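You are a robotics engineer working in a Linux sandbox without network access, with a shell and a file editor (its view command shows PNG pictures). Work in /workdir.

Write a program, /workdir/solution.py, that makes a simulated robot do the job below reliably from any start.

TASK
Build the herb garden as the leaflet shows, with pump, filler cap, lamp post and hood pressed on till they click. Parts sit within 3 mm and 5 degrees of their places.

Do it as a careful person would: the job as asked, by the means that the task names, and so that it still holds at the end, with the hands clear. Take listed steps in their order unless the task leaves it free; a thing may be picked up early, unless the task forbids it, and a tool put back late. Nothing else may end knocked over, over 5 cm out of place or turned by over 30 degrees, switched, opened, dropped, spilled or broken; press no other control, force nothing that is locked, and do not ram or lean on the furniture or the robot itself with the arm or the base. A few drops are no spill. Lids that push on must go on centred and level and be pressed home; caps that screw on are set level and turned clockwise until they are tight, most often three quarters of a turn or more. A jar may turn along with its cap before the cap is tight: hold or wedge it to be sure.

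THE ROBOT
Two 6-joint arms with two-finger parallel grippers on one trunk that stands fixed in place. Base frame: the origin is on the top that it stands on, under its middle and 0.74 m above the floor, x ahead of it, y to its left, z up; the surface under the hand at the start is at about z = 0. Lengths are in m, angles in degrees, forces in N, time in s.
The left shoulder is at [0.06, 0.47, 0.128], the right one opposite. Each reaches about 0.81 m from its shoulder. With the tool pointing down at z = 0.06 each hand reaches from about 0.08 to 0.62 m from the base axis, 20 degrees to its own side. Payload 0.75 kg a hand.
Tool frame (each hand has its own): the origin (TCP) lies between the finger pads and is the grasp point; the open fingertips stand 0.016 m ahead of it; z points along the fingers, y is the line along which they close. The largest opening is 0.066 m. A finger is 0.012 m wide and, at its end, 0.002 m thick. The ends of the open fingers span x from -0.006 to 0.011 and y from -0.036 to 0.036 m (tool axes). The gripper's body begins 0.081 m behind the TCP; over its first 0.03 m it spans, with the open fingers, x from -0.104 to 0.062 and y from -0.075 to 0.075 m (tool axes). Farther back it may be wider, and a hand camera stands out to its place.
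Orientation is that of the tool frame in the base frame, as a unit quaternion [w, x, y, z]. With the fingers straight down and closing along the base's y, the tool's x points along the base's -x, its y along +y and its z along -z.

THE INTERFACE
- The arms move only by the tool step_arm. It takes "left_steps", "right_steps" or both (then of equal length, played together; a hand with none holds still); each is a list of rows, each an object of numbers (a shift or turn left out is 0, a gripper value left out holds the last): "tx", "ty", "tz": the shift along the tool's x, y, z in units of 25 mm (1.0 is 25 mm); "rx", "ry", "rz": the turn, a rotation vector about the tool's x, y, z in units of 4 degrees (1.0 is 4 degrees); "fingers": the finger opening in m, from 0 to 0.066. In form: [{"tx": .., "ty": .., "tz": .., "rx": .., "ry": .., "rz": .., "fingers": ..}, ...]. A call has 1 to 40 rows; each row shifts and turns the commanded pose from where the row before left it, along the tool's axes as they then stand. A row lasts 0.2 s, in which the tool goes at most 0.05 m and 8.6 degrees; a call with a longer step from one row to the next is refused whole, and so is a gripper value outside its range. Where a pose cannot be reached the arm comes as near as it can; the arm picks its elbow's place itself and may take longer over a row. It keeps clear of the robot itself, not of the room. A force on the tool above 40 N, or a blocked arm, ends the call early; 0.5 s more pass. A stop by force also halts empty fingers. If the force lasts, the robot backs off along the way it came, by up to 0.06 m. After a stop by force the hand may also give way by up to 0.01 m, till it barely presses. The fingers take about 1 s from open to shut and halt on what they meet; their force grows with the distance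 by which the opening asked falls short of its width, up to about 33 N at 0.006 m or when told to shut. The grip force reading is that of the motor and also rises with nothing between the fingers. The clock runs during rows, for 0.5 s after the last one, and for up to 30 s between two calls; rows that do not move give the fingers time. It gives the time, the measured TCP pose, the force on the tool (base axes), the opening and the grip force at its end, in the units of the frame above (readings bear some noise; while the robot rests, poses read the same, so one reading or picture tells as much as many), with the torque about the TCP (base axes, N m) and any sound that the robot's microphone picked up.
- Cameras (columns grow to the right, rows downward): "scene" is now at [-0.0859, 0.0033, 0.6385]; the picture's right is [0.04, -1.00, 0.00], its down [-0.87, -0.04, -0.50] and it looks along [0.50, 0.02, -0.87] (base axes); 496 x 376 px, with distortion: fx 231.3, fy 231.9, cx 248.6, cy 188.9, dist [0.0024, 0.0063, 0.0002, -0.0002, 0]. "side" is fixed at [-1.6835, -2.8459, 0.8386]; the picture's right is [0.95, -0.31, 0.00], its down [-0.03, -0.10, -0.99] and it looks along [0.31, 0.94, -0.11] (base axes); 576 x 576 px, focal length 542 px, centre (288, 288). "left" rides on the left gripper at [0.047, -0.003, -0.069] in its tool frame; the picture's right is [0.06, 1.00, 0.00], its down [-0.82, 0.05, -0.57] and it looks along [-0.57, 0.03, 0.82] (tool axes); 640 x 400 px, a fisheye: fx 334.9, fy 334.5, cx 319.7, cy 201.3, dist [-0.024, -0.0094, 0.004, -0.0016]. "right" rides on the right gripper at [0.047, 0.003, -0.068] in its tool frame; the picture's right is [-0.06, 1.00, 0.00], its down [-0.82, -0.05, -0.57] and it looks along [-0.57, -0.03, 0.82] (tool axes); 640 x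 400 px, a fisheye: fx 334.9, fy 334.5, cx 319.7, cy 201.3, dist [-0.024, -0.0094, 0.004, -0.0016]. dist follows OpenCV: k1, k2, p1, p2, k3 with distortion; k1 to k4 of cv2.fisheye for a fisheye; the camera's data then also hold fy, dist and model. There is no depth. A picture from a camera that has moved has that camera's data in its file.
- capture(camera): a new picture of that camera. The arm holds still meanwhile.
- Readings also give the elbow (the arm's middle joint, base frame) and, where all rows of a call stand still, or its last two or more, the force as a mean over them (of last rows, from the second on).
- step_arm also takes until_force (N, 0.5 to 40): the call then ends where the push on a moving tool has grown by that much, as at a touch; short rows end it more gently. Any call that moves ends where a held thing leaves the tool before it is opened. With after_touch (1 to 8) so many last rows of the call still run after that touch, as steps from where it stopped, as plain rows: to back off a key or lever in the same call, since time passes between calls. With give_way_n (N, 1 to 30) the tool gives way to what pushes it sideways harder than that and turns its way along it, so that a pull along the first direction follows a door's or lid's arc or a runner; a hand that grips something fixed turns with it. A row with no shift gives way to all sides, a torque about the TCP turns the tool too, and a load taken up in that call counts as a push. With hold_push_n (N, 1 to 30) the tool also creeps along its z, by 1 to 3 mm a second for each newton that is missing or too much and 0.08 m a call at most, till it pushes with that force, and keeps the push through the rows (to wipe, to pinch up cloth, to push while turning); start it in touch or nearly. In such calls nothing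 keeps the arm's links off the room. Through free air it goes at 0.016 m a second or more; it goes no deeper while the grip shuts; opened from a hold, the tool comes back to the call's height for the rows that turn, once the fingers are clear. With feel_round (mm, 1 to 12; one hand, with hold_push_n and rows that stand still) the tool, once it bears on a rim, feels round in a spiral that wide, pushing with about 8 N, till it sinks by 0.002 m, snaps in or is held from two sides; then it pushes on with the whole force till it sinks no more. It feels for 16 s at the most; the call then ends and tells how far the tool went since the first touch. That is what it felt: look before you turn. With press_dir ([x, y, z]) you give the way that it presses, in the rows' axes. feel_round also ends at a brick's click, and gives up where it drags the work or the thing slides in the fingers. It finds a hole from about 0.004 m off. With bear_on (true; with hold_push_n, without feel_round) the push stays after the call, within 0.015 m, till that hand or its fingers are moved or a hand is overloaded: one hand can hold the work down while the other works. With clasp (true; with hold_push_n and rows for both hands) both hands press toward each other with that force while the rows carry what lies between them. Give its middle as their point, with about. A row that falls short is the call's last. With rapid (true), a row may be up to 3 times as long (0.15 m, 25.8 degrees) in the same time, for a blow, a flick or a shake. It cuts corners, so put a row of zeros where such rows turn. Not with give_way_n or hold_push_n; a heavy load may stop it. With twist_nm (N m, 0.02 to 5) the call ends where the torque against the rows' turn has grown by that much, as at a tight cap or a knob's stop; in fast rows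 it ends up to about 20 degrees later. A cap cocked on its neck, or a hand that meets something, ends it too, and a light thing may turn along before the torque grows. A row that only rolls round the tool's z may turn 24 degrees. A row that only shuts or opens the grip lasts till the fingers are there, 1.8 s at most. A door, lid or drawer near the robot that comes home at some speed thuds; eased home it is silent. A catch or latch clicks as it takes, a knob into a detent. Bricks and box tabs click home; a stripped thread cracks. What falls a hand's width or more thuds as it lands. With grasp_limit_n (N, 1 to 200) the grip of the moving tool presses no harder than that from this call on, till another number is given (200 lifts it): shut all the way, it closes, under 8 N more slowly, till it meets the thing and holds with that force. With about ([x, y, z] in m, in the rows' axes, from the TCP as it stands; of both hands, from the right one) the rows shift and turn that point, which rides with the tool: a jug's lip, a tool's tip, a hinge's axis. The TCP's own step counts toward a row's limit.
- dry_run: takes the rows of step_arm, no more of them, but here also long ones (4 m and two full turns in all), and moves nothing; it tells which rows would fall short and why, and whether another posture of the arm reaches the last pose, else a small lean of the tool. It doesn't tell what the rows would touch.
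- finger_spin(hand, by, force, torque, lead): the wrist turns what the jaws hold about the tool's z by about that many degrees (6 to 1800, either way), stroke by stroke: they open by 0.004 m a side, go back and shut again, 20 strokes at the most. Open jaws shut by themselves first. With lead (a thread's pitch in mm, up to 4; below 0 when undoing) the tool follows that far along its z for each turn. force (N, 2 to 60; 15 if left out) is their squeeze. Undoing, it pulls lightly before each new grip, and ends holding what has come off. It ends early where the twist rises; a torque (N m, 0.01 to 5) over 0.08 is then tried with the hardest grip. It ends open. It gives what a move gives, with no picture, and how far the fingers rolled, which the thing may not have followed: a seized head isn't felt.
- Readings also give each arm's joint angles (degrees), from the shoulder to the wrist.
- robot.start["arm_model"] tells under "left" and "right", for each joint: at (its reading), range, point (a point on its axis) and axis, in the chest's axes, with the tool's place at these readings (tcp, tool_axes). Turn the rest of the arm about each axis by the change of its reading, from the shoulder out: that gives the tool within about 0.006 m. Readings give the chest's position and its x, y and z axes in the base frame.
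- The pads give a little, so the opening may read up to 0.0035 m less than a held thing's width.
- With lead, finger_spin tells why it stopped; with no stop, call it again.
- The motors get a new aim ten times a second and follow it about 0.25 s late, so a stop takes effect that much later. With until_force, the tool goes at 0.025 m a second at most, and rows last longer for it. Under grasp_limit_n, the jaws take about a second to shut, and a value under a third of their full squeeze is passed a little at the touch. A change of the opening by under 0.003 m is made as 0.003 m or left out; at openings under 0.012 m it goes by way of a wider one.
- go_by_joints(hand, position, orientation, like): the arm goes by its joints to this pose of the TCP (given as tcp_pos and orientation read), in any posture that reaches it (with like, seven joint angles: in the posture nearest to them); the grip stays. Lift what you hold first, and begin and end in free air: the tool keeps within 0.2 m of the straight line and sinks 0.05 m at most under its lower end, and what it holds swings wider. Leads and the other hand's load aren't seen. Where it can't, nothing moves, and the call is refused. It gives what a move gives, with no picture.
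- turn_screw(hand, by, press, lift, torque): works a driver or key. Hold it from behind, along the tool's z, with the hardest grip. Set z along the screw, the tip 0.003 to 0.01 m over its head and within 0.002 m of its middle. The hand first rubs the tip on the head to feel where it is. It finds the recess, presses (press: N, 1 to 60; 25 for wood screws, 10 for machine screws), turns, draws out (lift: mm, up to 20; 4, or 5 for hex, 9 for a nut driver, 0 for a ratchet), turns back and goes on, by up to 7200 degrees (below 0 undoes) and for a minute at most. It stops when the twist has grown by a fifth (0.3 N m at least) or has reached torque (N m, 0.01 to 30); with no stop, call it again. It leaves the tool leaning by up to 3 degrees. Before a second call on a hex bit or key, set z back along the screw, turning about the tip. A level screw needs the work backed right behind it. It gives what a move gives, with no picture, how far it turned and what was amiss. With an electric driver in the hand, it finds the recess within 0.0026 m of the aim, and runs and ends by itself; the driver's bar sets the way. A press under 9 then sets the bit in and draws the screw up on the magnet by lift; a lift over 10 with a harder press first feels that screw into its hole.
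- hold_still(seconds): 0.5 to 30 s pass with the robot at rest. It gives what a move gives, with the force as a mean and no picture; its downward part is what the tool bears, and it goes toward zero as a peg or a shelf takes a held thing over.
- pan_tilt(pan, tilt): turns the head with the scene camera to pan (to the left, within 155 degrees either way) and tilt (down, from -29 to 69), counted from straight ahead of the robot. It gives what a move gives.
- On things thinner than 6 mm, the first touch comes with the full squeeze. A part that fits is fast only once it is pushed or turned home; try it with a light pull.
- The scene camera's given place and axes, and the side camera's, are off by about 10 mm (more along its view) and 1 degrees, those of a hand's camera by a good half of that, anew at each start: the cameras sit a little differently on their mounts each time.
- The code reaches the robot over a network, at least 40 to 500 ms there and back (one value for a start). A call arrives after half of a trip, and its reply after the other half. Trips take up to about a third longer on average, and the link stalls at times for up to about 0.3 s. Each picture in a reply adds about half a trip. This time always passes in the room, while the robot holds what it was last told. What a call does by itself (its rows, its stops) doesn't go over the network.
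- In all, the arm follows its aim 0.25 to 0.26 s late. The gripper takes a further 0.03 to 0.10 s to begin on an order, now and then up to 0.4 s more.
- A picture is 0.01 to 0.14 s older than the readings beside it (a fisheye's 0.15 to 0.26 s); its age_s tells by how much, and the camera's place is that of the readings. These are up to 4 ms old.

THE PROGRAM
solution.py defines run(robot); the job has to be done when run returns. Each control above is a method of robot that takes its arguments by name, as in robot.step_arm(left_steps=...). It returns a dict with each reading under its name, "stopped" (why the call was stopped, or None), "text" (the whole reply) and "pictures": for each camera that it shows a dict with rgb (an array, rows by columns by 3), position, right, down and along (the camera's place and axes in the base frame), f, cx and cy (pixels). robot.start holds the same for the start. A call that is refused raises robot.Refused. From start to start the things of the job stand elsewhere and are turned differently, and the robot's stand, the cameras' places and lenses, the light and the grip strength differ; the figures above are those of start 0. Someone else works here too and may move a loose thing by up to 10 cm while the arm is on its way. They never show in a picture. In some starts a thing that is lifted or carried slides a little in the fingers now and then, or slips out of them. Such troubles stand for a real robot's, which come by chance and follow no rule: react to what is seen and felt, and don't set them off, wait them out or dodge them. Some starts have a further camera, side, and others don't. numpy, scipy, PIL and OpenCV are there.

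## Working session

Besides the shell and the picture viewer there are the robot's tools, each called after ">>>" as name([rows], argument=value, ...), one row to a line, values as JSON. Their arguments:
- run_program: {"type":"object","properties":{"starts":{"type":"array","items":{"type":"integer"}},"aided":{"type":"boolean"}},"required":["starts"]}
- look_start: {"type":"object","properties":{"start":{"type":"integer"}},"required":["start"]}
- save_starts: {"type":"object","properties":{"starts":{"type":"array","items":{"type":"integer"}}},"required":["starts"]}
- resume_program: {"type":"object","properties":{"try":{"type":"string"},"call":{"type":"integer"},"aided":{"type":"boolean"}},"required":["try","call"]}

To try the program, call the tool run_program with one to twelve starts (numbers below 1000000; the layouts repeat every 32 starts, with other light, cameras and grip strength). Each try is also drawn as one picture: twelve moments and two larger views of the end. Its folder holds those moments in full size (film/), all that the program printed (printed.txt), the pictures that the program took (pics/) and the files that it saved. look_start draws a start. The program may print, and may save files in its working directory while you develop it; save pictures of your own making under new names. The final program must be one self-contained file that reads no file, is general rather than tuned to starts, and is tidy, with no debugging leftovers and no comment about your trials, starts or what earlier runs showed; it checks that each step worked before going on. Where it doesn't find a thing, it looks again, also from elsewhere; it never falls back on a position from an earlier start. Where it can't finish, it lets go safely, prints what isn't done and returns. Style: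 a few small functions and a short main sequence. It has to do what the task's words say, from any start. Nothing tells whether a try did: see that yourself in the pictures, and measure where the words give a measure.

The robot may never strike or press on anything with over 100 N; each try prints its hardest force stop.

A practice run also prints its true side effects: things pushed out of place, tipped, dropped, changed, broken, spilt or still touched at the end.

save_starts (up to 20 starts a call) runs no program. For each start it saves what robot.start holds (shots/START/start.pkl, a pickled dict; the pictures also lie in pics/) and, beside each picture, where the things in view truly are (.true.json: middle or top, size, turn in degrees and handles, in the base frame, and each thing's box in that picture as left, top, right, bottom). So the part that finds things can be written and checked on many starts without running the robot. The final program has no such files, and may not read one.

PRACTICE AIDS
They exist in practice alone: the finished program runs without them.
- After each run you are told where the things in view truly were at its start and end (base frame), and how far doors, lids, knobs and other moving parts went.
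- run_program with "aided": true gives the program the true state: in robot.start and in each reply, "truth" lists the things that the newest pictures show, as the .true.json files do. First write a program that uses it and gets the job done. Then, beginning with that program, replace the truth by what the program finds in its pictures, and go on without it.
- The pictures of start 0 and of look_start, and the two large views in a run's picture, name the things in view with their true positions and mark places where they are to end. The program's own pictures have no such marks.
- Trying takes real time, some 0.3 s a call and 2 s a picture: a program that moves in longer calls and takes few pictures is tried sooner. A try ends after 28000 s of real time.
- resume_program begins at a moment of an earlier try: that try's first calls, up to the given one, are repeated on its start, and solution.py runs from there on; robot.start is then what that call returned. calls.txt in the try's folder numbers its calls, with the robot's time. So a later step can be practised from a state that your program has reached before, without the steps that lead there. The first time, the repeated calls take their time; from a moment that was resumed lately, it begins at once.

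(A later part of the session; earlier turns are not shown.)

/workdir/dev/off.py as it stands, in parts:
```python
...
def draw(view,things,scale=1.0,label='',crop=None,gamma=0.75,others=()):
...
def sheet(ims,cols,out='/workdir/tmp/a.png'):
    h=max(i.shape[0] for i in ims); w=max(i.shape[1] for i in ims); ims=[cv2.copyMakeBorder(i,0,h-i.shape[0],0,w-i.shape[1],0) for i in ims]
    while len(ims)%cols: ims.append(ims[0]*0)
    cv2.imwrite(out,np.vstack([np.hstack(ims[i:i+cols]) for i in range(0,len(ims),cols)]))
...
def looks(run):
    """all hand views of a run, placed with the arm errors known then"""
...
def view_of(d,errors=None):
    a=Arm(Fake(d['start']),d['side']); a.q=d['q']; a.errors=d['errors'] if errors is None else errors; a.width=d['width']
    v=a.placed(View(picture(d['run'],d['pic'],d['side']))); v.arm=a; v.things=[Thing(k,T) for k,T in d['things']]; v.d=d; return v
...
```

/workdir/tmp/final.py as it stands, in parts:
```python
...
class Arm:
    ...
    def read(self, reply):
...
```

View /workdir/runs/021_start101/film.png

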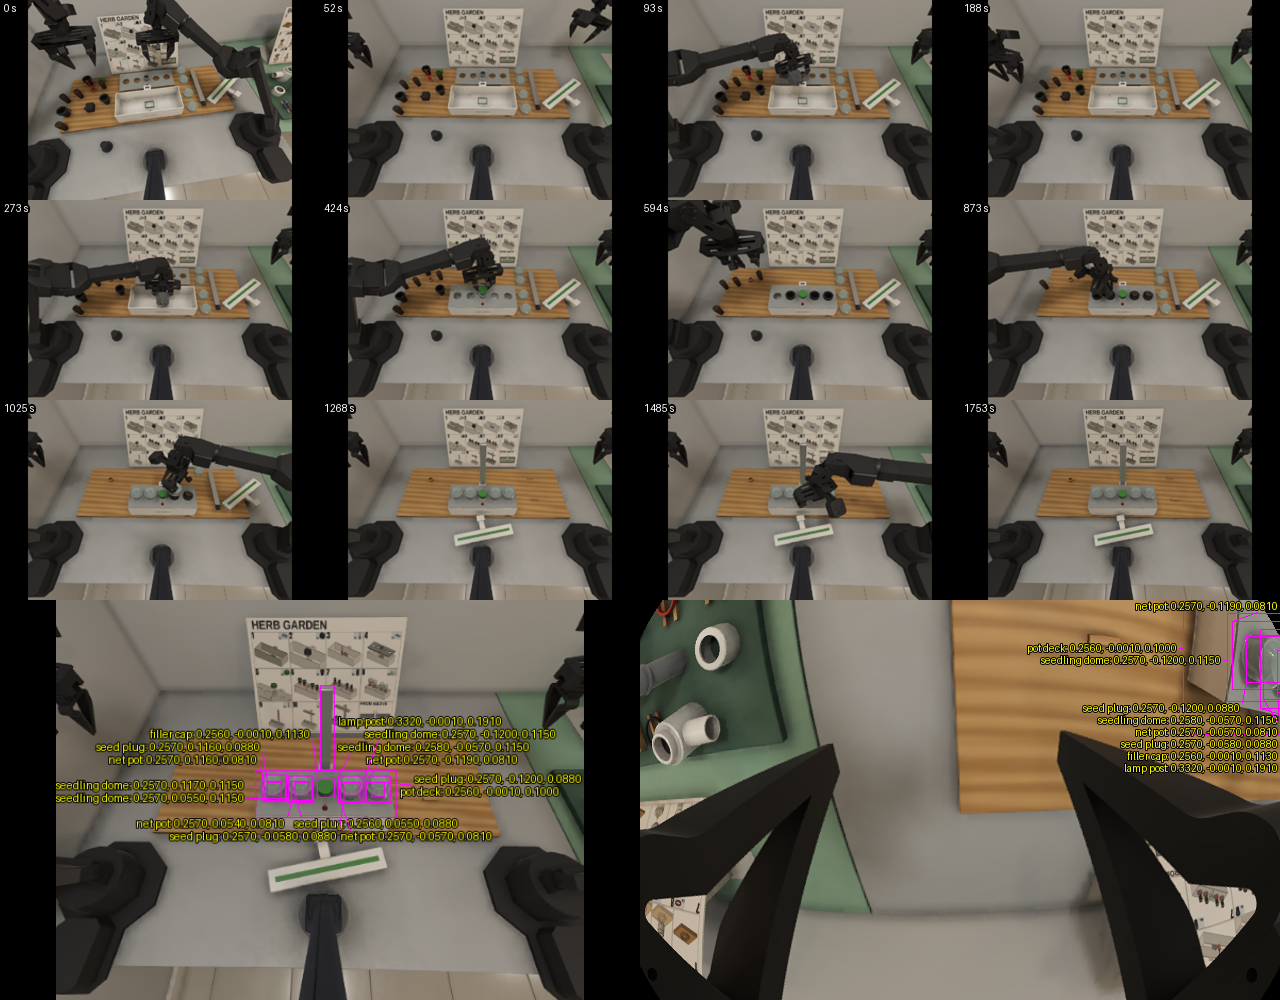

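```bash
cd /workdir && dev/seg 021_start99 545 660 "lower|above|stock dome" 190 | head -70
```

```text
545 lower 9.56 [0.09 0.68 7.92] [-0.6 1. 0.8]
546 lower 4.78 [0.11 -0.1 5.92] [0.6 5.9 -0.3]
547 lower 0.0 [0.05 0.64 -2.46] [-0.3 -0.6 -0.4]
548 lower 0.0 [0.31 0.39 1.7] [-1.7 0.4 4.2]
549 press 6.0 [0.35 0.29 1.51] [-0.3 0.6 9.7] 0
550 >> step_arm {} heard: snap
550 press 12.0 [0.25 0.03 0.32] [0.3 3.1 16.2] 1
554 see post 0.85 209 [0.09 -0.06 -0.19]
554 off seat post 0.11 -0.19 0.49 True
554 CHECKPOINT s16
554 ===== hood 0 drop 0.0 from [347.1 -371.22 28.46] tilt 0.38 right 1.8 leans 37.83 37.97
555 route 0.01 6
559 see hood 0.85 192 [-0.65 1.03 1.63]
561 lower 10.84 [0.1 -0.16 11.2] [0.8 0.6 1.3]
562 lower 0.0 [-0.12 -0.5 0.4] [0.5 0.4 1.1]
563 gripped 25.7 26.0 [-0.37 -0.76 -0.18]
564 >> step_arm {} stopped in row 6 (right hand): the held thing left the tool; the commanded pose is now the measured one
564 TROUBLE the hood did not come along
580 garden deck 0.84 103 [0.42 -4.31 -0.43 0.03 -0.01 -0.01]
580 stock hood [344.96 -370.99 68.08] 5 0.19 2084 [2.13 1.74 5.72]
580 look_for hood 6 []
592 garden deck 0.68 695 [-1.49 -0.12 -0.59 -0.05 -0.02 0.54]
592 stock dome [258.03 -117.66 114.7] 5 0.85 687 [-0.28 -1.25 -0.63]
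592 stock dome [259.14 -56.79 115.51] 5 0.85 654 [-0.66 -0.54 -1.11]
592 look_for dome 6 []
606 garden deck 0.83 522 [0.12 -1.34 0.2 0.14 0.01 -0.33]
606 stock dome [258.48 -57.33 114.4] 2 0.79 271 [-0.61 -1.09 0.48]
606 stock dome [260.39 56.35 115.27] 5 0.79 821 [-1.46 -1.92 -0.41]
606 stock dome [260.15 118.03 115.43] 5 0.79 842 [-2.12 -1.76 -0.23]
606 look_for dome 6 []
606 off seat dome 0.95 0.16 0.55 False
606 CHECKPOINT s12
606 off seat dome 0.86 -0.09 0.4 False
606 CHECKPOINT s13
606 off seat dome 0.24 0.11 0.49 False
606 CHECKPOINT s14
606 off seat dome 1.42 -0.6 0.36 False
606 CHECKPOINT s15
606 ===== hood 0 drop 0.0 from [345.77 -372.12 28.41] tilt 0.7 right 1.8 leans 37.65 38.05
610 see hood 0.88 188 [0.29 0.98 1.57]
612 lower 10.25 [-0.38 0.69 9.03] [1.5 -0.3 1.7]
613 lower 0.0 [-0.89 0.28 -0.37] [0.9 0.3 2.]
614 gripped 25.7 26.0 [-1.04 -0.12 0.18]
617 load hood 0.85 139 [0.3 -0.27 -0.53 -0.46 -0.58 -0.7]
617 base post 0.0 0 [0. 0. 0. 0. -0. -0.]
620 above [0.89 0.01 20.07]
621 load hood 0.76 140 [0.24 0.02 0.06 0.08 -0.24 -0.2]
621 base post 0.0 0 [0. 0. 0. 0. -0. -0.]
624 above [-0.24 -0.08 21.34]
625 lower 6.67 [-0.34 -0.27 8.11] [3.3 3.7 1.9]
626 lower 0.0 [-0.52 -0.5 7.67] [4.7 4.3 4.5]
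628 load hood 0.86 154 [-0.35 -0.24 -0.13 -0.37 0.48 0.29]
628 base post 0.0 0 [0. 0. 0. 0. -0. -0.]
630 above [-0.11 -0.11 19.5]
631 load hood 0.76 140 [0.34 0.2 0.14 0.33 -0.46 -0.24]
631 base post 0.0 0 [0. 0. 0. 0. -0. -0.]
634 above [-0.1 -0.33 21.49]
635 lower 6.75 [0.07 -0.21 7.73] [4.2 4.5 2.]
636 lower 0.0 [-0.35 -0.56 7.7] [5.4 5.3 5.5]
638 load hood 0.79 155 [-0.18 -0.16 -0.14 -0.24 0.25 0.2]
638 base post 0.0 0 [0. 0. 0. 0. -0. -0.]
640 above [0.2 0.47 20.79]
641 load hood 0.78 153 [0.14 -0.03 -0.16 -0.07 -0.07 -0.11]
641 base post 0.0 0 [0. 0. 0. 0. -0. -0.]
647 above [-2.16 0.56 23.11]
648 lower 10.07 [0.2 -0.62 14.07] [3.1 3.8 0.6]
649 lower 5.04 [0.58 0.24 7.04] [5. 5.2 2.1]
650 lower 0.0 [0.79 0.17 2.42] [3.2 3.3 2.3]
651 lower 0.0 [0.51 0.11 4.65] [4.8 3.9 3.4]
652 press 6.0 [0.89 -0.07 0.82] [-0.5 -1.3 2.7] 0
```

```bash
cd /workdir && dev/seg 021_start103 600 783 "stock dome" 170 | head -190
```

```text
600 lower 5.38 [0.64 0.19 5.1] [0. 4.6 0.2]
601 lower 0.0 [0.54 0.48 -3.] [1. 2.7 1.5]
602 lower 0.0 [1.2 -0.23 3.48] [-2.3 3. 6.7]
603 press 6.0 [1.66 -1.03 3.15] [0.9 -3.4 7.7] 0
604 press 12.0 [1.57 -1.06 2.88] [1.5 -0.7 15.1] 0
605 >> step_arm {} heard: snap
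605 press 18.0 [0.33 -0.43 2.19] [1.2 -0.4 19.1] 1
609 see post 0.86 216 [0.55 -0.03 0.28]
609 off seat post 0.55 0.28 0.65 True
609 CHECKPOINT s16
609 ===== hood 0 drop 0.0 from [356.57 -316.54 29.4] tilt 0.99 right 2.19 leans 43.94 44.04
610 route 0.01 6
614 see hood 0.87 208 [-0.79 0.69 1.41]
619 lower 11.62 [-0.15 -1.57 11.49] [-0.4 0.5 1.2]
620 lower 0.0 [0.51 -0.11 -0.43] [2.4 0.7 4.2]
621 gripped 25.5 26.0 [-0.19 0.5 -0.]
624 load hood 0.79 162 [0.85 -0.24 -0.49 -0.34 -0.37 -1.22]
624 base post 0.61 220 [4.84 -2.6 -0.03 0.11 -0.15 0.03]
625 above [-0.18 0.15 19.95]
626 load hood 0.79 163 [0.08 -0.13 -0.11 -0.13 -0.02 -0.11]
626 base post 0.63 178 [0.57 -2.56 0. -0.02 -0.09 -0.]
627 above [-0.53 -0.18 20.59]
628 lower 6.29 [-0.07 -0.68 10.45] [3.9 5.5 1.9]
629 lower 0.0 [-1.26 -1.76 10.2] [4.6 5. 6.]
631 load hood 0.82 162 [-0. 0.18 0.17 0.19 -0.03 0.1]
631 base post 0.64 179 [-0.6 -1.97 0.01 -0. -0.11 -0.]
634 above [-0.56 0.38 19.99]
635 load hood 0.8 163 [-0.03 -0.2 -0.05 -0.14 0.01 -0.07]
635 base post 0.61 137 [0.52 0.01 -0.01 -0.02 -0.03 -0.02]
636 above [-0.39 0.16 21.63]
637 lower 6.82 [-0.57 -0.31 10.25] [4.6 6.4 3.5]
638 lower 0.0 [-0.79 -1.32 10.29] [3.5 5.3 4.5]
640 load hood 0.79 163 [0.04 -0.01 -0.07 -0.07 0.05 -0.02]
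640 base post 0.74 172 [0.42 -0.64 -0.01 -0.01 -0.1 -0.02]
642 above [0.33 0.06 19.8]
643 load hood 0.79 162 [-0.04 -0.14 -0.03 -0.08 0.01 -0.03]
643 base post 0.61 139 [0.44 0.48 -0.01 -0.01 -0.02 -0.03]
648 above [-0.36 -0.15 21.69]
649 lower 6.85 [-0.71 0.33 10.27] [4.9 6.1 4.7]
650 lower 0.0 [-0.52 -0.15 10.15] [4. 5.7 6.3]
652 load hood 0.81 162 [-0.02 0.33 0.16 0.28 -0.06 0.15]
652 base post 0.61 184 [-0.29 0.2 -0. -0.02 -0.06 -0.03]
654 above [0.44 0.03 20.59]
655 load hood 0.78 163 [0.03 -0.18 -0.15 -0.14 -0.05 -0.1]
655 base post 0.64 133 [0.05 -0.82 -0.01 -0.01 0.01 -0.01]
661 above [-0.03 -0.05 19.1]
662 lower 5.55 [-0.6 -0.82 10.18] [4.6 5.5 1.9]
663 lower 0.0 [-1.28 -1.59 10.04] [4. 5.4 3.4]
665 load hood 0.82 163 [-0.01 0.17 0.12 0.14 -0.01 0.1]
665 base post 0.66 149 [-0.37 -0.59 0. -0.01 -0.06 -0.01]
667 above [-0.39 0.12 20.63]
668 load hood 0.8 162 [-0. -0.04 -0.08 -0.06 0.01 -0.02]
668 base post 0.63 117 [0.72 0.96 -0.01 -0. -0.02 -0.02]
671 above [0.04 -0.12 22.56]
672 lower 9.71 [-0.16 0.61 10.3] [3.4 6.2 3.8]
673 lower 4.85 [-0.93 -0.59 10.46] [4.4 6.3 4.2]
675 load hood 0.79 163 [-0.02 -0.17 0. -0.12 0.06 -0.04]
675 base post 0.69 157 [-0.22 -0.22 -0. -0.02 0. -0.02]
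676 above [-0.2 -0.1 19.68]
677 load hood 0.78 163 [0.04 -0.04 -0.09 -0.05 -0.02 -0.07]
677 base post 0.64 115 [-0.14 0.8 -0. -0. -0.02 -0.02]
678 above [0.54 0.1 19.97]
679 lower 5.98 [0.08 -0.09 10.1] [3.7 6. 2.5]
680 lower 0.0 [-0.66 -0.1 9.76] [2.6 4.5 2.7]
682 load hood 0.82 163 [-0.06 0.21 0.18 0.18 0.03 0.17]
682 base post 0.72 175 [-0.5 0.34 0. -0.03 -0.05 -0.04]
685 above [1.1 0.07 20.09]
686 load hood 0.78 162 [0.04 -0.08 -0.1 -0.07 -0.03 -0.08]
686 base post 0.69 157 [0.84 0.71 -0.02 -0.01 -0.02 -0.02]
687 above [0.34 0. 21.64]
688 lower 6.82 [-1.05 -0.48 10.47] [4.5 6.5 3.9]
689 lower 0.0 [-1.52 -1.69 9.82] [3.8 5.8 6.]
691 load hood 0.81 162 [-0.01 0.17 0.14 0.17 -0.04 0.08]
691 base post 0.65 179 [-0.3 -0.59 0. -0.03 -0.12 -0.03]
693 above [0.13 -0.19 20.18]
694 load hood 0.8 161 [-0. -0.03 -0.11 -0.06 0.02 -0.02]
694 base post 0.65 83 [0.49 0.67 -0.02 -0. -0.01 -0.02]
696 above [-0.32 0.46 19.87]
697 lower 5.94 [-1.82 -1.94 9.92] [4.1 7.2 4.5]
698 lower 0.0 [-0.1 -0.92 9.68] [2.5 -1.7 11.9]
699 TROUBLE the hood does not go in
701 load hood 0.8 162 [0. -0.09 0.01 -0.06 0.04 -0.01]
703 load hood 0.88 161 [-0.24 0.2 0.21 0.14 0.03 0.28]
705 lower 9.66 [0.33 -0.14 9.17] [0.6 0.2 0.2]
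706 lower 0.0 [1.36 0.74 2.72] [2.1 -0.9 4.2]
711 see hood 0.53 195 [0.63 0.64 3.67]
711 ===== hood 0 drop 0.0 from [421.02 -303.2 32.87] tilt 3.53 right 2.13 leans 45.36 43.97
713 see hood 0.54 206 [0.88 0.27 0.43]
715 lower 11.22 [-0.04 0.52 11.07] [0.6 0. 1.5]
716 lower 0.0 [0.57 0.38 5.31] [-0.1 -2.8 13.9]
720 gripped 0.0 26.0 [3.67 4.33 6.69]
722 TROUBLE the hood was not gripped well
735 garden deck 0.93 97 [-3.91 -4.31 0.11 0.04 0. -0.64]
735 stock hood [421.9 -302.93 33.3] 5 0.65 1854 [3.4 3.05 -2.73]
735 look_for hood 6 []
735 ===== hood 0 drop 0.0 from [425.3 -299.87 30.56] tilt 3.02 right 2.13 leans 42.45 43.97
739 see hood 0.8 208 [1.64 -0.95 0.5]
742 lower 10.49 [-0.05 -0.57 11.82] [1.7 -0.5 1.6]
743 lower 0.0 [-0.51 0.96 0.33] [0.7 0.8 1.5]
745 gripped 25.3 26.0 [0.52 0.1 0.66]
748 load hood 0.74 181 [0.77 0.69 -0.26 -0.12 0.16 -0.79]
748 base post 0.73 30 [-2.41 1.43 0.04 -0.01 -0.01 -0.04]
751 above [1.43 -1.06 20.98]
752 load hood 0.73 181 [0.05 0.05 -0.04 0. -0.08 0.]
752 base post 0.85 26 [-0.08 0.12 -0.2 0. -0. -0.]
758 above [0.6 -1.98 19.09]
759 lower 5.54 [-2.2 0.1 9.33] [4.9 6.9 3.1]
760 lower 0.0 [-2.11 -0.77 9.14] [4.2 7.5 3.8]
762 load hood 0.75 181 [-0.05 0.01 0.29 -0.07 -0.1 0.08]
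762 base post 0.85 40 [0.38 4.03 0.45 -0.02 0.01 0.09]
764 above [0.02 -0.39 21.79]
765 load hood 0.71 181 [-0.09 -0.14 0.11 -0.15 0.09 -0.08]
765 base post 0.89 28 [-0.08 1.29 0.23 -0.01 0. -0.01]
771 above [-1.76 1.61 19.5]
772 lower 5.75 [-0. -2.44 8.05] [3.4 6.7 3.9]
773 lower 0.0 [-0.98 -2.71 3.08] [3.6 5.7 2.7]
774 lower 0.0 [-0.27 -2.44 6.55] [1.7 1.4 2.2]
775 press 6.0 [1.42 -1.94 0.98] [-3.8 -11.5 1.6] 0
776 press 12.0 [2.42 -1.9 0.87] [1.9 -1.9 18.6] 0
777 press 18.0 [2.66 -2.04 0.31] [2.5 -1.9 25.] 0
778 >> step_arm {} heard: snap
778 press 24.0 [2.79 -2.28 -0.55] [-1.3 -4.6 22.3] 1
782 see hood 0.76 210 [1.13 -2.8 1.77]
782 off seat hood 3.02 1.77 0.41 True
782 CHECKPOINT s17
782 DONE
783 cpu 129
```

```bash
cd /workdir && for r in runs/020_* runs/021_*; do n=$(grep -n "===== hood" $r/log.txt | tail -1 | cut -d: -f1); [ -z "$n" ] && continue; echo "== $r $(tail -n +$n $r/log.txt | head -1 | sed 's/.*right/right/;s/.*left/left/')"; tail -n +$n $r/log.txt | grep -E "base post|off seat hood" | cut -c12- | tr -s ' ' | tr '\n' ';' | cut -c1-420; echo; done
```

```text
== runs/020_start72 right 2.16 leans 38.11 38.06
 base post 0.88 34 [-0.23 1.68 0.2 -0.01 -0. -0.02]; base post 0.92 37 [ 0.38 -1.09 0.1 0. 0.01 0.23]; off seat hood 1.59 1.93 0.76 True;

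== runs/020_start75 right 1.85 leans 39.25 38.15
 base post 0.0 0 [ 0. 0. -0. -0. -0. 0.]; base post 1.0 5 [ 0. 0.15 -0. 0. -0. -0.01]; off seat hood 0.94 1.28 2.43 True;

== runs/020_start78 right 1.92 leans 37.95 38.02
 base post 0.0 0 [ 0. 0. -0. -0. -0. -0.]; base post 0.0 0 [ 0. 0. -0. -0. -0. -0.]; off seat hood 1.52 0.67 1.38 True;

== runs/020_start92 right 1.81 leans 37.29 38.04
 base post 0.0 0 [ 0. 0. 0. -0. -0. -0.]; base post 0.0 0 [ 0. 0. 0. -0. -0. -0.]; off seat hood 0.5 2.22 1.62 True;

== runs/020_start95 right 2.42 leans 38.17 38.12
 base post 0.83 12 [ 0.18 0.23 -0.06 -0. 0. 0. ]; base post 0.79 19 [-0.3 -0.72 -0.02 0. -0. 0.03]; base post 0.78 23 [ 0.45 2.04 0.07 -0.01 0. -0.03]; base post 0.8 20 [-0.53 -1.88 -0.05 0.01 0. 0.09]; base post 0.91 23 [ 0.3 1.62 0.07 -0.01 0.01 0.09]; base post 0.95 20 [ 0.11 0.72 0.16 -0.01 0.01 0.17]; base post 0.54 24 [-0.18 0.91 -0.04 -0.01 -0.01 -0.17]; base post 0.62 21 [ 0.32 -1.25 -0.01 0.01 0.01 0.07]; of

== runs/021_start101 right 4.41 leans 37.87 38.14

== runs/021_start102 right 1.8 leans 38.0 38.19
 base post 0.0 0 [ 0. 0. 0. 0. 0. -0.]; base post 0.0 0 [ 0. 0. 0. 0. 0. -0.]; base post 0.0 0 [ 0. 0. 0. 0. 0. -0.]; base post 0.0 0 [ 0. 0. 0. 0. 0. -0.]; base post 0.0 0 [ 0. 0. 0. 0. 0. -0.]; base post 0.0 0 [ 0. 0. 0. 0. 0. -0.]; off seat hood 0.81 0.92 1.36 True;

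== runs/021_start103 right 2.13 leans 42.45 43.97
 base post 0.73 30 [-2.41 1.43 0.04 -0.01 -0.01 -0.04]; base post 0.85 26 [-0.08 0.12 -0.2 0. -0. -0. ]; base post 0.85 40 [ 0.38 4.03 0.45 -0.02 0.01 0.09]; base post 0.89 28 [-0.08 1.29 0.23 -0.01 0. -0.01]; off seat hood 3.02 1.77 0.41 True;

== runs/021_start105 right 1.83 leans 37.89 37.98
 base post 0.0 0 [ 0. 0. 0. -0. 0. 0.]; base post 0.0 0 [ 0. 0. 0. -0. 0. 0.]; off seat hood 0.68 0.29 1.3 True;

== runs/021_start108 right 2.28 leans 37.82 38.18
 base post 0.0 0 [0. 0. 0. 0. 0. 0.]; base post 0.0 0 [0. 0. 0. 0. 0. 0.]; base post 0.0 0 [0. 0. 0. 0. 0. 0.]; base post 0.0 0 [0. 0. 0. 0. 0. 0.]; base post 0.0 0 [0. 0. 0. 0. 0. 0.]; base post 0.0 0 [0. 0. 0. 0. 0. 0.]; off seat hood 1.64 0.12 1.19 True;

== runs/021_start109 right 1.81 leans 37.67 38.2
 base post 0.0 0 [ 0. 0. 0. -0. 0. -0.]; base post 0.0 0 [ 0. 0. 0. -0. 0. -0.]; off seat hood 0.8 -0.46 1.21 True;

== runs/021_start111 right 1.82 leans 37.95 38.04
 base post 0.0 0 [-0. 0. 0. 0. 0. -0.]; base post 0.0 0 [-0. 0. 0. 0. 0. -0.]; base post 0.0 0 [-0. 0. 0. 0. 0. -0.]; base post 0.0 0 [-0. 0. 0. 0. 0. -0.]; base post 0.0 0 [-0. 0. 0. 0. 0. -0.]; base post 0.0 0 [-0. 0. 0. 0. 0. -0.]; base post 0.0 0 [-0. 0. 0. 0. 0. -0.]; base post 0.0 0 [-0. 0. 0. 0. 0. -0.]; base post 0.0 0 [-0. 0. 0. 0. 0. -0.]; base post 0.0 0 [-0. 0. 0. 0. 0. -0.]; base post 0.0 0 [-0. 0. 0. 0.

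== runs/021_start116 right 2.28 leans 37.99 38.02
 base post 0.82 38 [ 0.54 0.89 0.1 -0.01 0. -0.02]; base post 0.95 39 [-0.34 -0.31 0.21 -0. 0.01 0.39]; base post 0.87 47 [-0.16 0.28 0.08 -0. 0.01 0.16]; base post 0.94 34 [-0.01 -0.16 0.24 -0. -0. -0.02]; off seat hood 3.09 1.25 3.3 True;

== runs/021_start96 right 1.86 leans 37.83 38.16
 base post 0.0 0 [-0. 0. 0. -0. 0. 0.]; base post 0.27 37 [-0.55 -0.43 0. -0. 0. -0.01]; off seat hood 1.82 0.13 0.49 True;

== runs/021_start97 right 1.94 leans 35.67 37.98
 base post 0.34 175 [ 2.24 -3.77 -0.01 0.04 0.02 0. ]; base post 0.18 28 [ 0. -0.75 -0. -0. 0. -0. ]; off seat hood 0.34 -0.51 1.52 True;

== runs/021_start98 right 1.84 leans 38.06 38.01
 base post 0.0 0 [ 0. 0. 0. -0. 0. 0.]; base post 0.0 0 [ 0. 0. 0. -0. 0. 0.]; base post 0.0 0 [ 0. 0. 0. -0. 0. 0.]; base post 0.0 0 [ 0. 0. 0. -0. 0. 0.]; base post 0.0 0 [ 0. 0. 0. -0. 0. 0.]; base post 0.0 0 [ 0. 0. 0. -0. 0. 0.]; base post 0.0 0 [ 0. 0. 0. -0. 0. 0.]; base post 0.0 0 [ 0. 0. 0. -0. 0. 0.]; base post 0.0 0 [ 0. 0. 0. -0. 0. 0.]; base post 0.0 0 [ 0. 0. 0. -0. 0. 0.]; off seat hood 1.98 0.77 1.52 

== runs/021_start99 right 1.8 leans 37.65 38.05
 base post 0.0 0 [ 0. 0. 0. 0. -0. -0.]; base post 0.0 0 [ 0. 0. 0. 0. -0. -0.]; base post 0.0 0 [ 0. 0. 0. 0. -0. -0.]; base post 0.0 0 [ 0. 0. 0. 0. -0. -0.]; base post 0.0 0 [ 0. 0. 0. 0. -0. -0.]; base post 0.0 0 [ 0. 0. 0. 0. -0. -0.]; off seat hood 1.61 1.66 1.63 True;
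```

```bash
cd /workdir && cat src/c_view.py; cat dev/show.py dev/off.py
```

```text
# ---------------------------------------------------------------- pictures

def sample(image, uv, mode=cv2.INTER_LINEAR):
    flat = np.asarray(uv, np.float32).reshape(-1, 2)
    padded = np.vstack([flat, np.zeros((1024 - len(flat) % 1024, 2), np.float32)]).reshape(-1, 1024, 2)
    values = cv2.remap(image, padded, None, mode, borderMode=cv2.BORDER_CONSTANT)
    return values.reshape((-1,) + image.shape[2:])[:len(flat)].reshape(np.shape(uv)[:-1] + image.shape[2:])


class View:
    """A picture with its camera's lens and pose; clear marks the pixels that show the room."""

    def __init__(self, picture):
        self.focal = np.array([picture['f'], picture.get('fy', picture['f'])])
        self.centre = np.array([picture['cx'], picture['cy']])
        self.fisheye = picture.get('model') == 'fisheye'
        self.bend = np.asarray(picture.get('dist', np.zeros(5)), float)
        self.pose = frame(picture['position'], picture['along'], np.array(picture['down'], float))
        self.image = cv2.GaussianBlur(picture['rgb'].astype(np.float32), (0, 0), 0.8)
        self.clear = np.zeros(self.image.shape[:2], np.uint8)
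        self.clear[3:-3, 3:-3] = 1
        if self.fisheye:
            row, column = np.indices(self.clear.shape)
            self.clear[np.hypot(column - self.centre[0], row - self.centre[1]) > 325] = 0

    @property
    def eye(self):
        return self.pose[:3, 3]

    def project(self, points):
        local = apply(inverse(self.pose), points)
        r, k = np.hypot(local[..., 0], local[..., 1]) + 1e-12, self.bend
        if self.fisheye:
            a = np.minimum(np.arctan2(r, local[..., 2]), 1.4)
            b = a * a
            a = a * (1 + b * (k[0] + b * (k[1] + b * (k[2] + b * k[3]))))
        else:
            a = np.minimum(r / np.maximum(local[..., 2], 1e-6), 2.2)
            a = a * (1 + a * a * (k[0] + a * a * k[1]))
        return self.centre + self.focal * local[..., :2] * (a / r)[..., None]

    def shows(self, uv):
        return sample(self.clear, uv, cv2.INTER_NEAREST) > 0

    def cover(self, outline, grow):
        """Marks what lies within this closed line of points as hidden."""
        points = np.vstack([np.linspace(a, b, 8) for a, b in zip(outline, np.roll(outline, -1, 0))])
        uv = [self.project(points).round().astype(np.int32)]
        cv2.fillPoly(self.clear, uv, 0)
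        cv2.polylines(self.clear, uv, True, 0, 2 * grow)

    def edge_maps(self, blur):
        """For eight directions, how near each pixel is to an edge that runs that way."""
        gx, gy = cv2.Sobel(self.image, -1, 1, 0, scale=0.125), cv2.Sobel(self.image, -1, 0, 1, scale=0.125)
        xx, yy, xy = (gx * gx).sum(2), (gy * gy).sum(2), (gx * gy).sum(2)
        size = np.sqrt(xx + yy)
        crisp = np.clip((size - cv2.blur(size, (9, 9)) - 0.7) / 3, 0, 1) * self.clear
        way = 0.5 * np.arctan2(2 * xy, xx - yy) + np.pi / 2
        disc = cv2.getStructuringElement(cv2.MORPH_ELLIPSE, (blur | 1, blur | 1))
        maps = [(255 * crisp * (np.abs(np.cos(way - k * np.pi / 8)) > 0.95)).astype(np.uint8) for k in range(8)]
        return np.array([cv2.blur(cv2.dilate(cv2.blur(m, (2, 2)), disc), (blur | 1, blur | 1)) for m in maps])


# ---------------------------------------------------------------- shapes

def rectangle(x0, x1, y0, y1, z):
    return np.array([[x0, y0, z], [x1, y0, z], [x1, y1, z], [x0, y1, z]]) / 1000


def circle(radius, z, x=0.0, y=0.0):
    a = np.arange(24) * np.pi / 12
    return np.c_[x + radius * np.cos(a), y + radius * np.sin(a), np.full(24, z)] / 1000


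class Shape:
    """Convex solids and the edges that they show, built from sizes in millimetres.

    The outline of a dark shape has to be so much darker inside; in a gloom under that brightness any edge will do."""

    def __init__(self, spacing, dark=0, gloom=60):
        self.spacing, self.dark, self.gloom = spacing / 1000, dark, gloom
        self.edges = np.zeros((0, 4, 3))
        self.sharp = np.zeros(0, bool)
        self.solids = []
        self.skin = np.zeros((0, 3))

    def edge(self, a, b, face, other_face, sharp=True):
        count = max(1, round(np.linalg.norm(b - a) / self.spacing))
        points = np.linspace(a, b, 2 * count + 1)[1::2]
        rest = np.broadcast_to([unit(b - a), face, other_face], (count, 3, 3))
        self.edges = np.concatenate([self.edges, np.concatenate([points[:, None], rest], 1)])
        self.sharp = np.r_[self.sharp, np.full(count, sharp)]

    def mark(self, ring, face=Z):
        for a, b in zip(ring, np.roll(ring, -1, 0)):
            self.edge(a, b, face, face)
        return self

    def bore(self, ring):
        """The mouth of a hole, of which only the near side shows well."""
        for a, b in zip(ring, np.roll(ring, -1, 0)):
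            self.edge(a, b, Z, unit(np.cross(Z, b - a)), sharp=False)
        return self

    def loft(self, low, high, drawn='low side high', solid=True):
        following = np.roll(np.arange(len(low)), -1)
        faces = unit(np.cross(low[following] - low, high - low))
        for i, j in enumerate(following):
            if 'low' in drawn:
                self.edge(low[i], low[j], faces[i], -Z)
            if 'high' in drawn:
                self.edge(high[i], high[j], faces[i], Z)
            if 'side' in drawn:
                self.edge(low[j], high[j], faces[i], faces[j], sharp=len(low) == 4)
        if solid:
            normals = np.vstack([faces, -Z, Z])
            self.solids.append((normals, (normals * np.vstack([low, low[0], high[0]])).sum(1)))
            for ring in np.linspace(low, high, 2 + int((high - low)[0, 2] / (4 * self.spacing))):
                self.skin = np.vstack([self.skin, self.dots(ring)])
        return self

    def dots(self, ring):
        if len(ring) > 8:
            return ring[::2]
        return np.vstack([np.linspace(a, b, 1 + int(np.linalg.norm(b - a) / (4 * self.spacing)), endpoint=False)
                          for a, b in zip(ring, np.roll(ring, -1, 0))])

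    def box(self, x0, x1, y0, y1, z0, z1, **how):
        return self.loft(rectangle(x0, x1, y0, y1, z0), rectangle(x0, x1, y0, y1, z1), **how)

    def cone(self, r0, r1, z0, z1, x=0.0, y=0.0, **how):
        return self.loft(circle(r0, z0, x, y), circle(r1, z1, x, y), **how)

    def distance(self, points):
        """How far the points are outside the shape at least; below zero inside it."""
        return np.min([(points @ normals.T - offsets).max(-1) for normals, offsets in self.solids], 0)

    def hides(self, eye, points, margin=-0.0004):
        hidden = np.zeros(len(points), bool)
        for normals, offsets in self.solids:
            rate = (points - eye) @ normals.T
            t = (offsets + margin - normals @ eye) / np.where(np.abs(rate) < 1e-12, 1e-12, rate)
            enter, leave = np.where(rate < 0, t, 0).max(1), np.where(rate >= 0, t, 1).min(1)
            hidden |= np.minimum(leave, 1) > np.maximum(enter, 0)
        return hidden

    def seen_from(self, eye):
        """The edge points in sight, their directions, and the outward directions of those on the outline."""
        front = np.einsum('nk,njk->nj', eye - self.edges[:, 0], self.edges[:, 2:]) > 0
        outline = front[:, 0] != front[:, 1]
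        chosen = np.flatnonzero(outline | (self.sharp & front.any(1)))
        chosen = chosen[~self.hides(eye, self.edges[chosen, 0])]
        edges = self.edges[chosen]
        return edges[:, 0], edges[:, 1], (edges[:, 2] + edges[:, 3]) * outline[chosen, None]


# ---------------------------------------------------------------- fitting shapes to pictures

Fit = namedtuple('Fit', 'pose information share count')


def in_sight(view, points, others):
    """Which of these points the view shows, with other things in the way."""
    seen = view.shows(view.project(points))
    if seen.any():
        middle = points[seen].mean(0) - view.eye
        width = np.linalg.norm(points[seen] - view.eye - middle, axis=1).max()
        for other in others:
            offset = other.middle - view.eye
            along = np.clip(offset @ middle / (middle @ middle), 0, 1)
            if np.linalg.norm(offset - along * middle) < other.radius + width:
                back = inverse(other.pose)
                seen &= ~other.shape.hides(apply(back, view.eye), apply(back, points))
    return seen


def edges_in_sight(shape, T, view, others=()):
    edges = shape.seen_from(apply(inverse(T), view.eye))
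    seen = in_sight(view, apply(T, edges[0]), others)
    return [values[seen] for values in edges]


def match_edges(view, shape, T, edges, reach):
    """Per edge point: its pixels per step of the pose, the pixels to the picture's edge, and that edge's strength."""
    points, tangents, outward = edges
    across = unit(np.cross(points - apply(inverse(T), view.eye), tangents))
    uv, ahead, aside = view.project(apply(T, [points, points + 1e-4 * tangents, points + 1e-4 * across]))
    along = unit(ahead - uv)
    normal = np.c_[along[:, 1], -along[:, 0]]
    scale = ((aside - uv) * normal).sum(1) / 1e-4
    offsets = np.arange(-reach - 2.0, reach + 3)
    line = uv[:, None] + offsets[:, None] * normal[:, None]
    before, middle, after = sample(view.image, [line + k * along[:, None] for k in (-1.5, 0, 1.5)])
    profile = (before + middle + after) / 3
    slope = (profile[:, 2:] - profile[:, :-2]) / 2
    size = np.linalg.norm(slope, axis=2)
    if shape.dark:
        way = np.sign((outward * across).sum(1) * scale)[:, None]
        gloomy = profile[:, 1:-1].mean(2) < shape.gloom
        size = np.where(way == 0, size, np.maximum(way * slope.mean(2) - shape.dark, size * gloomy))
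    a, b, c = size[:, :-2], size[:, 1:-1], size[:, 2:]
    slant = np.linalg.norm(after - before, axis=2)[:, 2:-2] / 3
    strength = np.maximum(b - slant, 0) * (b >= a) * (b > c) * view.shows(line[:, 2:-2])
    place = offsets[2:-2] + np.clip(0.5 * (a - c) / np.minimum(a - 2 * b + c, -1e-6), -0.5, 0.5)
    best = np.arange(len(points)), np.argmax(np.minimum(strength, 10) * np.exp(-(1.3 * place / reach) ** 2), 1)
    return scale[:, None] * np.c_[across, np.cross(points, across)], place[best], strength[best]


def doubt(shifts, turns):
    """The covariance of a pose, from its standard errors in millimetres and degrees."""
    return np.diag(np.r_[np.ones(3) * shifts * 0.001, np.ones(3) * np.radians(turns)] ** 2)


def carried(covariance, T):
    """The covariance of a pose, given that of another pose T that is fixed in its frame."""
    R = T[:3, :3]
    lever = np.block([[R, np.cross(np.eye(3), T[:3, 3]) @ R], [np.zeros((3, 3)), R]])
    return lever @ covariance @ lever.T


def fit(shape, guess, views, covariance, reaches=(8, 5, 3, 2), others=()):
    """The pose near the guess that lays the shape's edges on those of the pictures."""
    T, prior = guess, inverse(covariance)
    for reach in reaches:
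        shown = [(view, edges_in_sight(shape, T, view, others)) for view in views]
        matches = [match_edges(view, shape, T, edges, reach) for view, edges in shown if len(edges[0])]
        if not matches:
            return Fit(guess, np.zeros((6, 6)), 0.0, 0)
        J, miss, strength = (np.concatenate(values) for values in zip(*matches))
        step, pull = np.zeros(6), prior @ step_of(inverse(guess) @ T)
        for _ in range(3):
            weight = 0.7 * (strength > 1.5) * np.minimum(strength / 8, 1) / (1 + ((miss - J @ step) * 4 / reach) ** 2)
            information = J.T @ (J * weight[:, None])
            step = np.linalg.solve(information + prior, J.T @ (weight * miss) - pull)
        T = T @ motion(step)
    near = np.abs(miss - J @ step) < np.clip(0.0005 * np.linalg.norm(J[:, :3], axis=1), 1.2, 2)
    return Fit(T, information, float(np.mean(near & (strength > 1.5))), len(miss))


def edge_support(view, maps, edges, poses):
    """For many poses at once: how well these edge points lie on edges of the picture, and the share in view."""
    few = slice(None, None, 1 + len(edges[0]) // 120)
    ends = np.array([edges[0][few], edges[0][few] + 0.002 * edges[1][few]], np.float32)
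    support, shown = [], []
    for some in np.array_split(np.asarray(poses, np.float32), 1 + len(poses) // 500):
        uv, ahead = view.project(ends[:, None] @ some[:, :3, :3].transpose(0, 2, 1) + some[:, None, :3, 3])
        way = np.round(np.arctan2(*(ahead - uv).T[::-1]).T * 8 / np.pi).astype(int) % 8
        seen = view.shows(uv)
        column, row = (uv.round().astype(int) * seen[..., None]).transpose(2, 0, 1)
        support.append((maps[way, row, column] * seen).mean(1) / 255)
        shown.append(seen.mean(1))
    return np.concatenate(support), np.concatenate(shown)


def scatter(T, covariance, count):
    """Poses spread round T."""
    steps = np.random.default_rng(0).normal(size=(count, 6)) @ np.linalg.cholesky(covariance).T
    poses = np.tile(np.eye(4), (count, 1, 1))
    poses[:, :3, :3], poses[:, :3, 3] = Rotation.from_rotvec(steps[:, 3:]).as_matrix(), steps[:, :3]
    return T @ poses


def fit_from_afar(shape, guess, view, covariance, count=4000):
    """Like fit, for a guess that is too far off for the nearest edges to be the right ones."""
    poses = scatter(guess, covariance, count)
    support, shown = edge_support(view, view.edge_maps(15), shape.seen_from(apply(inverse(guess), view.eye)), poses)
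    starts = poses[np.argsort(-support / (shown + 0.3))[:10]]
    fits = [fit(shape, T, [view], covariance, (24, 16, 12, 8, 5, 3)) for T in starts]
    best = max(fits, key=lambda found: found.share * found.count ** 0.3)
    return fit(shape, best.pose, [view], covariance)
# usage: show.py run cols scale crop n1 n2 ...   (overlay of the load / nearest part as believed before the look)
exec(open('/workdir/dev/off.py').read())
L=looks(sys.argv[1]); ims=[]; crop=int(sys.argv[4])
for n in sys.argv[5:]:
    d=L[int(n)]; v=view_of(d); ts=[t for t in v.things if t.kind not in('leaflet','board')]
    ts.sort(key=lambda t:np.linalg.norm(t.middle-apply(v.arm.tool,TIP)))
    ims.append(draw(v,ts[:1] if crop else ts,float(sys.argv[3]),n,crop=crop or None,gamma=0.5,others=ts))
sheet(ims,int(sys.argv[2]))
import pickle,glob,sys,time,copy,json
for _f in sorted(glob.glob('/workdir/src/[a-z]_*.py')): exec(compile(open(_f).read(),_f,'exec'))
np.set_printoptions(precision=2,suppress=True,linewidth=220)
class Fake:
    def __init__(s,n): s.start=pickle.load(open(f'/workdir/shots/{n%32}/start.pkl','rb'))
def mm(T): return step_of(T)*[1000,1000,1000,57.3,57.3,57.3]
def draw(view,things,scale=1.0,label='',crop=None,gamma=0.75,others=()):
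    im=(np.clip(view.image/255,0,1)**gamma*255).astype(np.uint8)[:,:,::-1]; im=cv2.resize(im,None,fx=scale,fy=scale,interpolation=cv2.INTER_CUBIC); U=np.zeros((0,2))
    for t in things:
        P=apply(t.pose,edges_in_sight(t.shape,t.pose,view,[o for o in others if o is not t])[0]); u=(view.project(P)+.5)*scale-.5
        if not len(U): U=u
        for x in u: im[max(0,int(round(x[1]))):int(round(x[1]))+1+(scale>1.4),max(0,int(round(x[0]))):int(round(x[0]))+1+(scale>1.4)]=(255,0,255)
    if crop:
        c=U.mean(0).astype(int) if len(U) else np.array([0,0]); im=cv2.copyMakeBorder(im,crop,crop,crop,crop,0)[c[1]+crop//2:c[1]+crop//2+crop,c[0]+crop//2:c[0]+crop//2+crop]
    im=im[::-1,::-1].copy() if view.fisheye else im.copy()
    cv2.putText(im,label,(5,18),0,0.55,(0,255,255),2); return im
def sheet(ims,cols,out='/workdir/tmp/a.png'):
    h=max(i.shape[0] for i in ims); w=max(i.shape[1] for i in ims); ims=[cv2.copyMakeBorder(i,0,h-i.shape[0],0,w-i.shape[1],0) for i in ims]
    while len(ims)%cols: ims.append(ims[0]*0)
    cv2.imwrite(out,np.vstack([np.hstack(ims[i:i+cols]) for i in range(0,len(ims),cols)]))
from PIL import Image
def picture(run,n,cam):
    d=json.load(open(f'{run}/pics/{n:03d}_{cam}.json')); d['rgb']=np.array(Image.open(f'{run}/pics/{n:03d}_{cam}.png').convert('RGB')); return d
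def looks(run):
    """all hand views of a run, placed with the arm errors known then"""
    run=glob.glob(f'/workdir/runs/{run}*')[0]; s=int(run.split('start')[1]); out={}
    with open(run+'/views.pkl','rb') as f:
        while True:
            try: d=pickle.load(f)
            except EOFError: break
            d['run']=run; d['start']=s; out[d['n']]=d
    for side in ('left','right'):
        files=[int(f.split('/')[-1].split('_')[0]) for f in glob.glob(f'{run}/pics/*_{side}.png')]; files=sorted(k for k in files if k); mine=[d for d in out.values() if d['side']==side]
        for d,k in zip(mine[::-1],files[::-1]): d['pic']=k
    return out
def view_of(d,errors=None):
    a=Arm(Fake(d['start']),d['side']); a.q=d['q']; a.errors=d['errors'] if errors is None else errors; a.width=d['width']
    v=a.placed(View(picture(d['run'],d['pic'],d['side']))); v.arm=a; v.things=[Thing(k,T) for k,T in d['things']]; v.d=d; return v
def load_ck(path,old=False):
    Grip.__new__.__defaults__=(0,)
    class U(pickle.Unpickler):
        def persistent_load(s,p): return None if p=='robot' else globals()[p[1]] if p[0]=='c' else SHAPES[p[1]]
    return U(open(glob.glob('/workdir/runs/'+path)[0],'rb')).load()[1]
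def note(*a): pass
```

```bash
cd /workdir && cat > dev/y1.py <<'E'
exec(open('/workdir/dev/off.py').read())
ims=[]
for run in sys.argv[1:]:
    L=looks(run); ns=[n for n,d in L.items() if d['load']=='hood']
    v=view_of(L[ns[-1]]); ts=[t for t in v.things if t.kind in('post','hood','tank','deck')]
    ims.append(draw(v,ts,1.0,run+' %d'%ns[-1],gamma=0.6,others=ts))
sheet(ims,2)
E
python dev/y1.py 021_start103 021_start111 021_start98 021_start116
```

```text
(no output)
```

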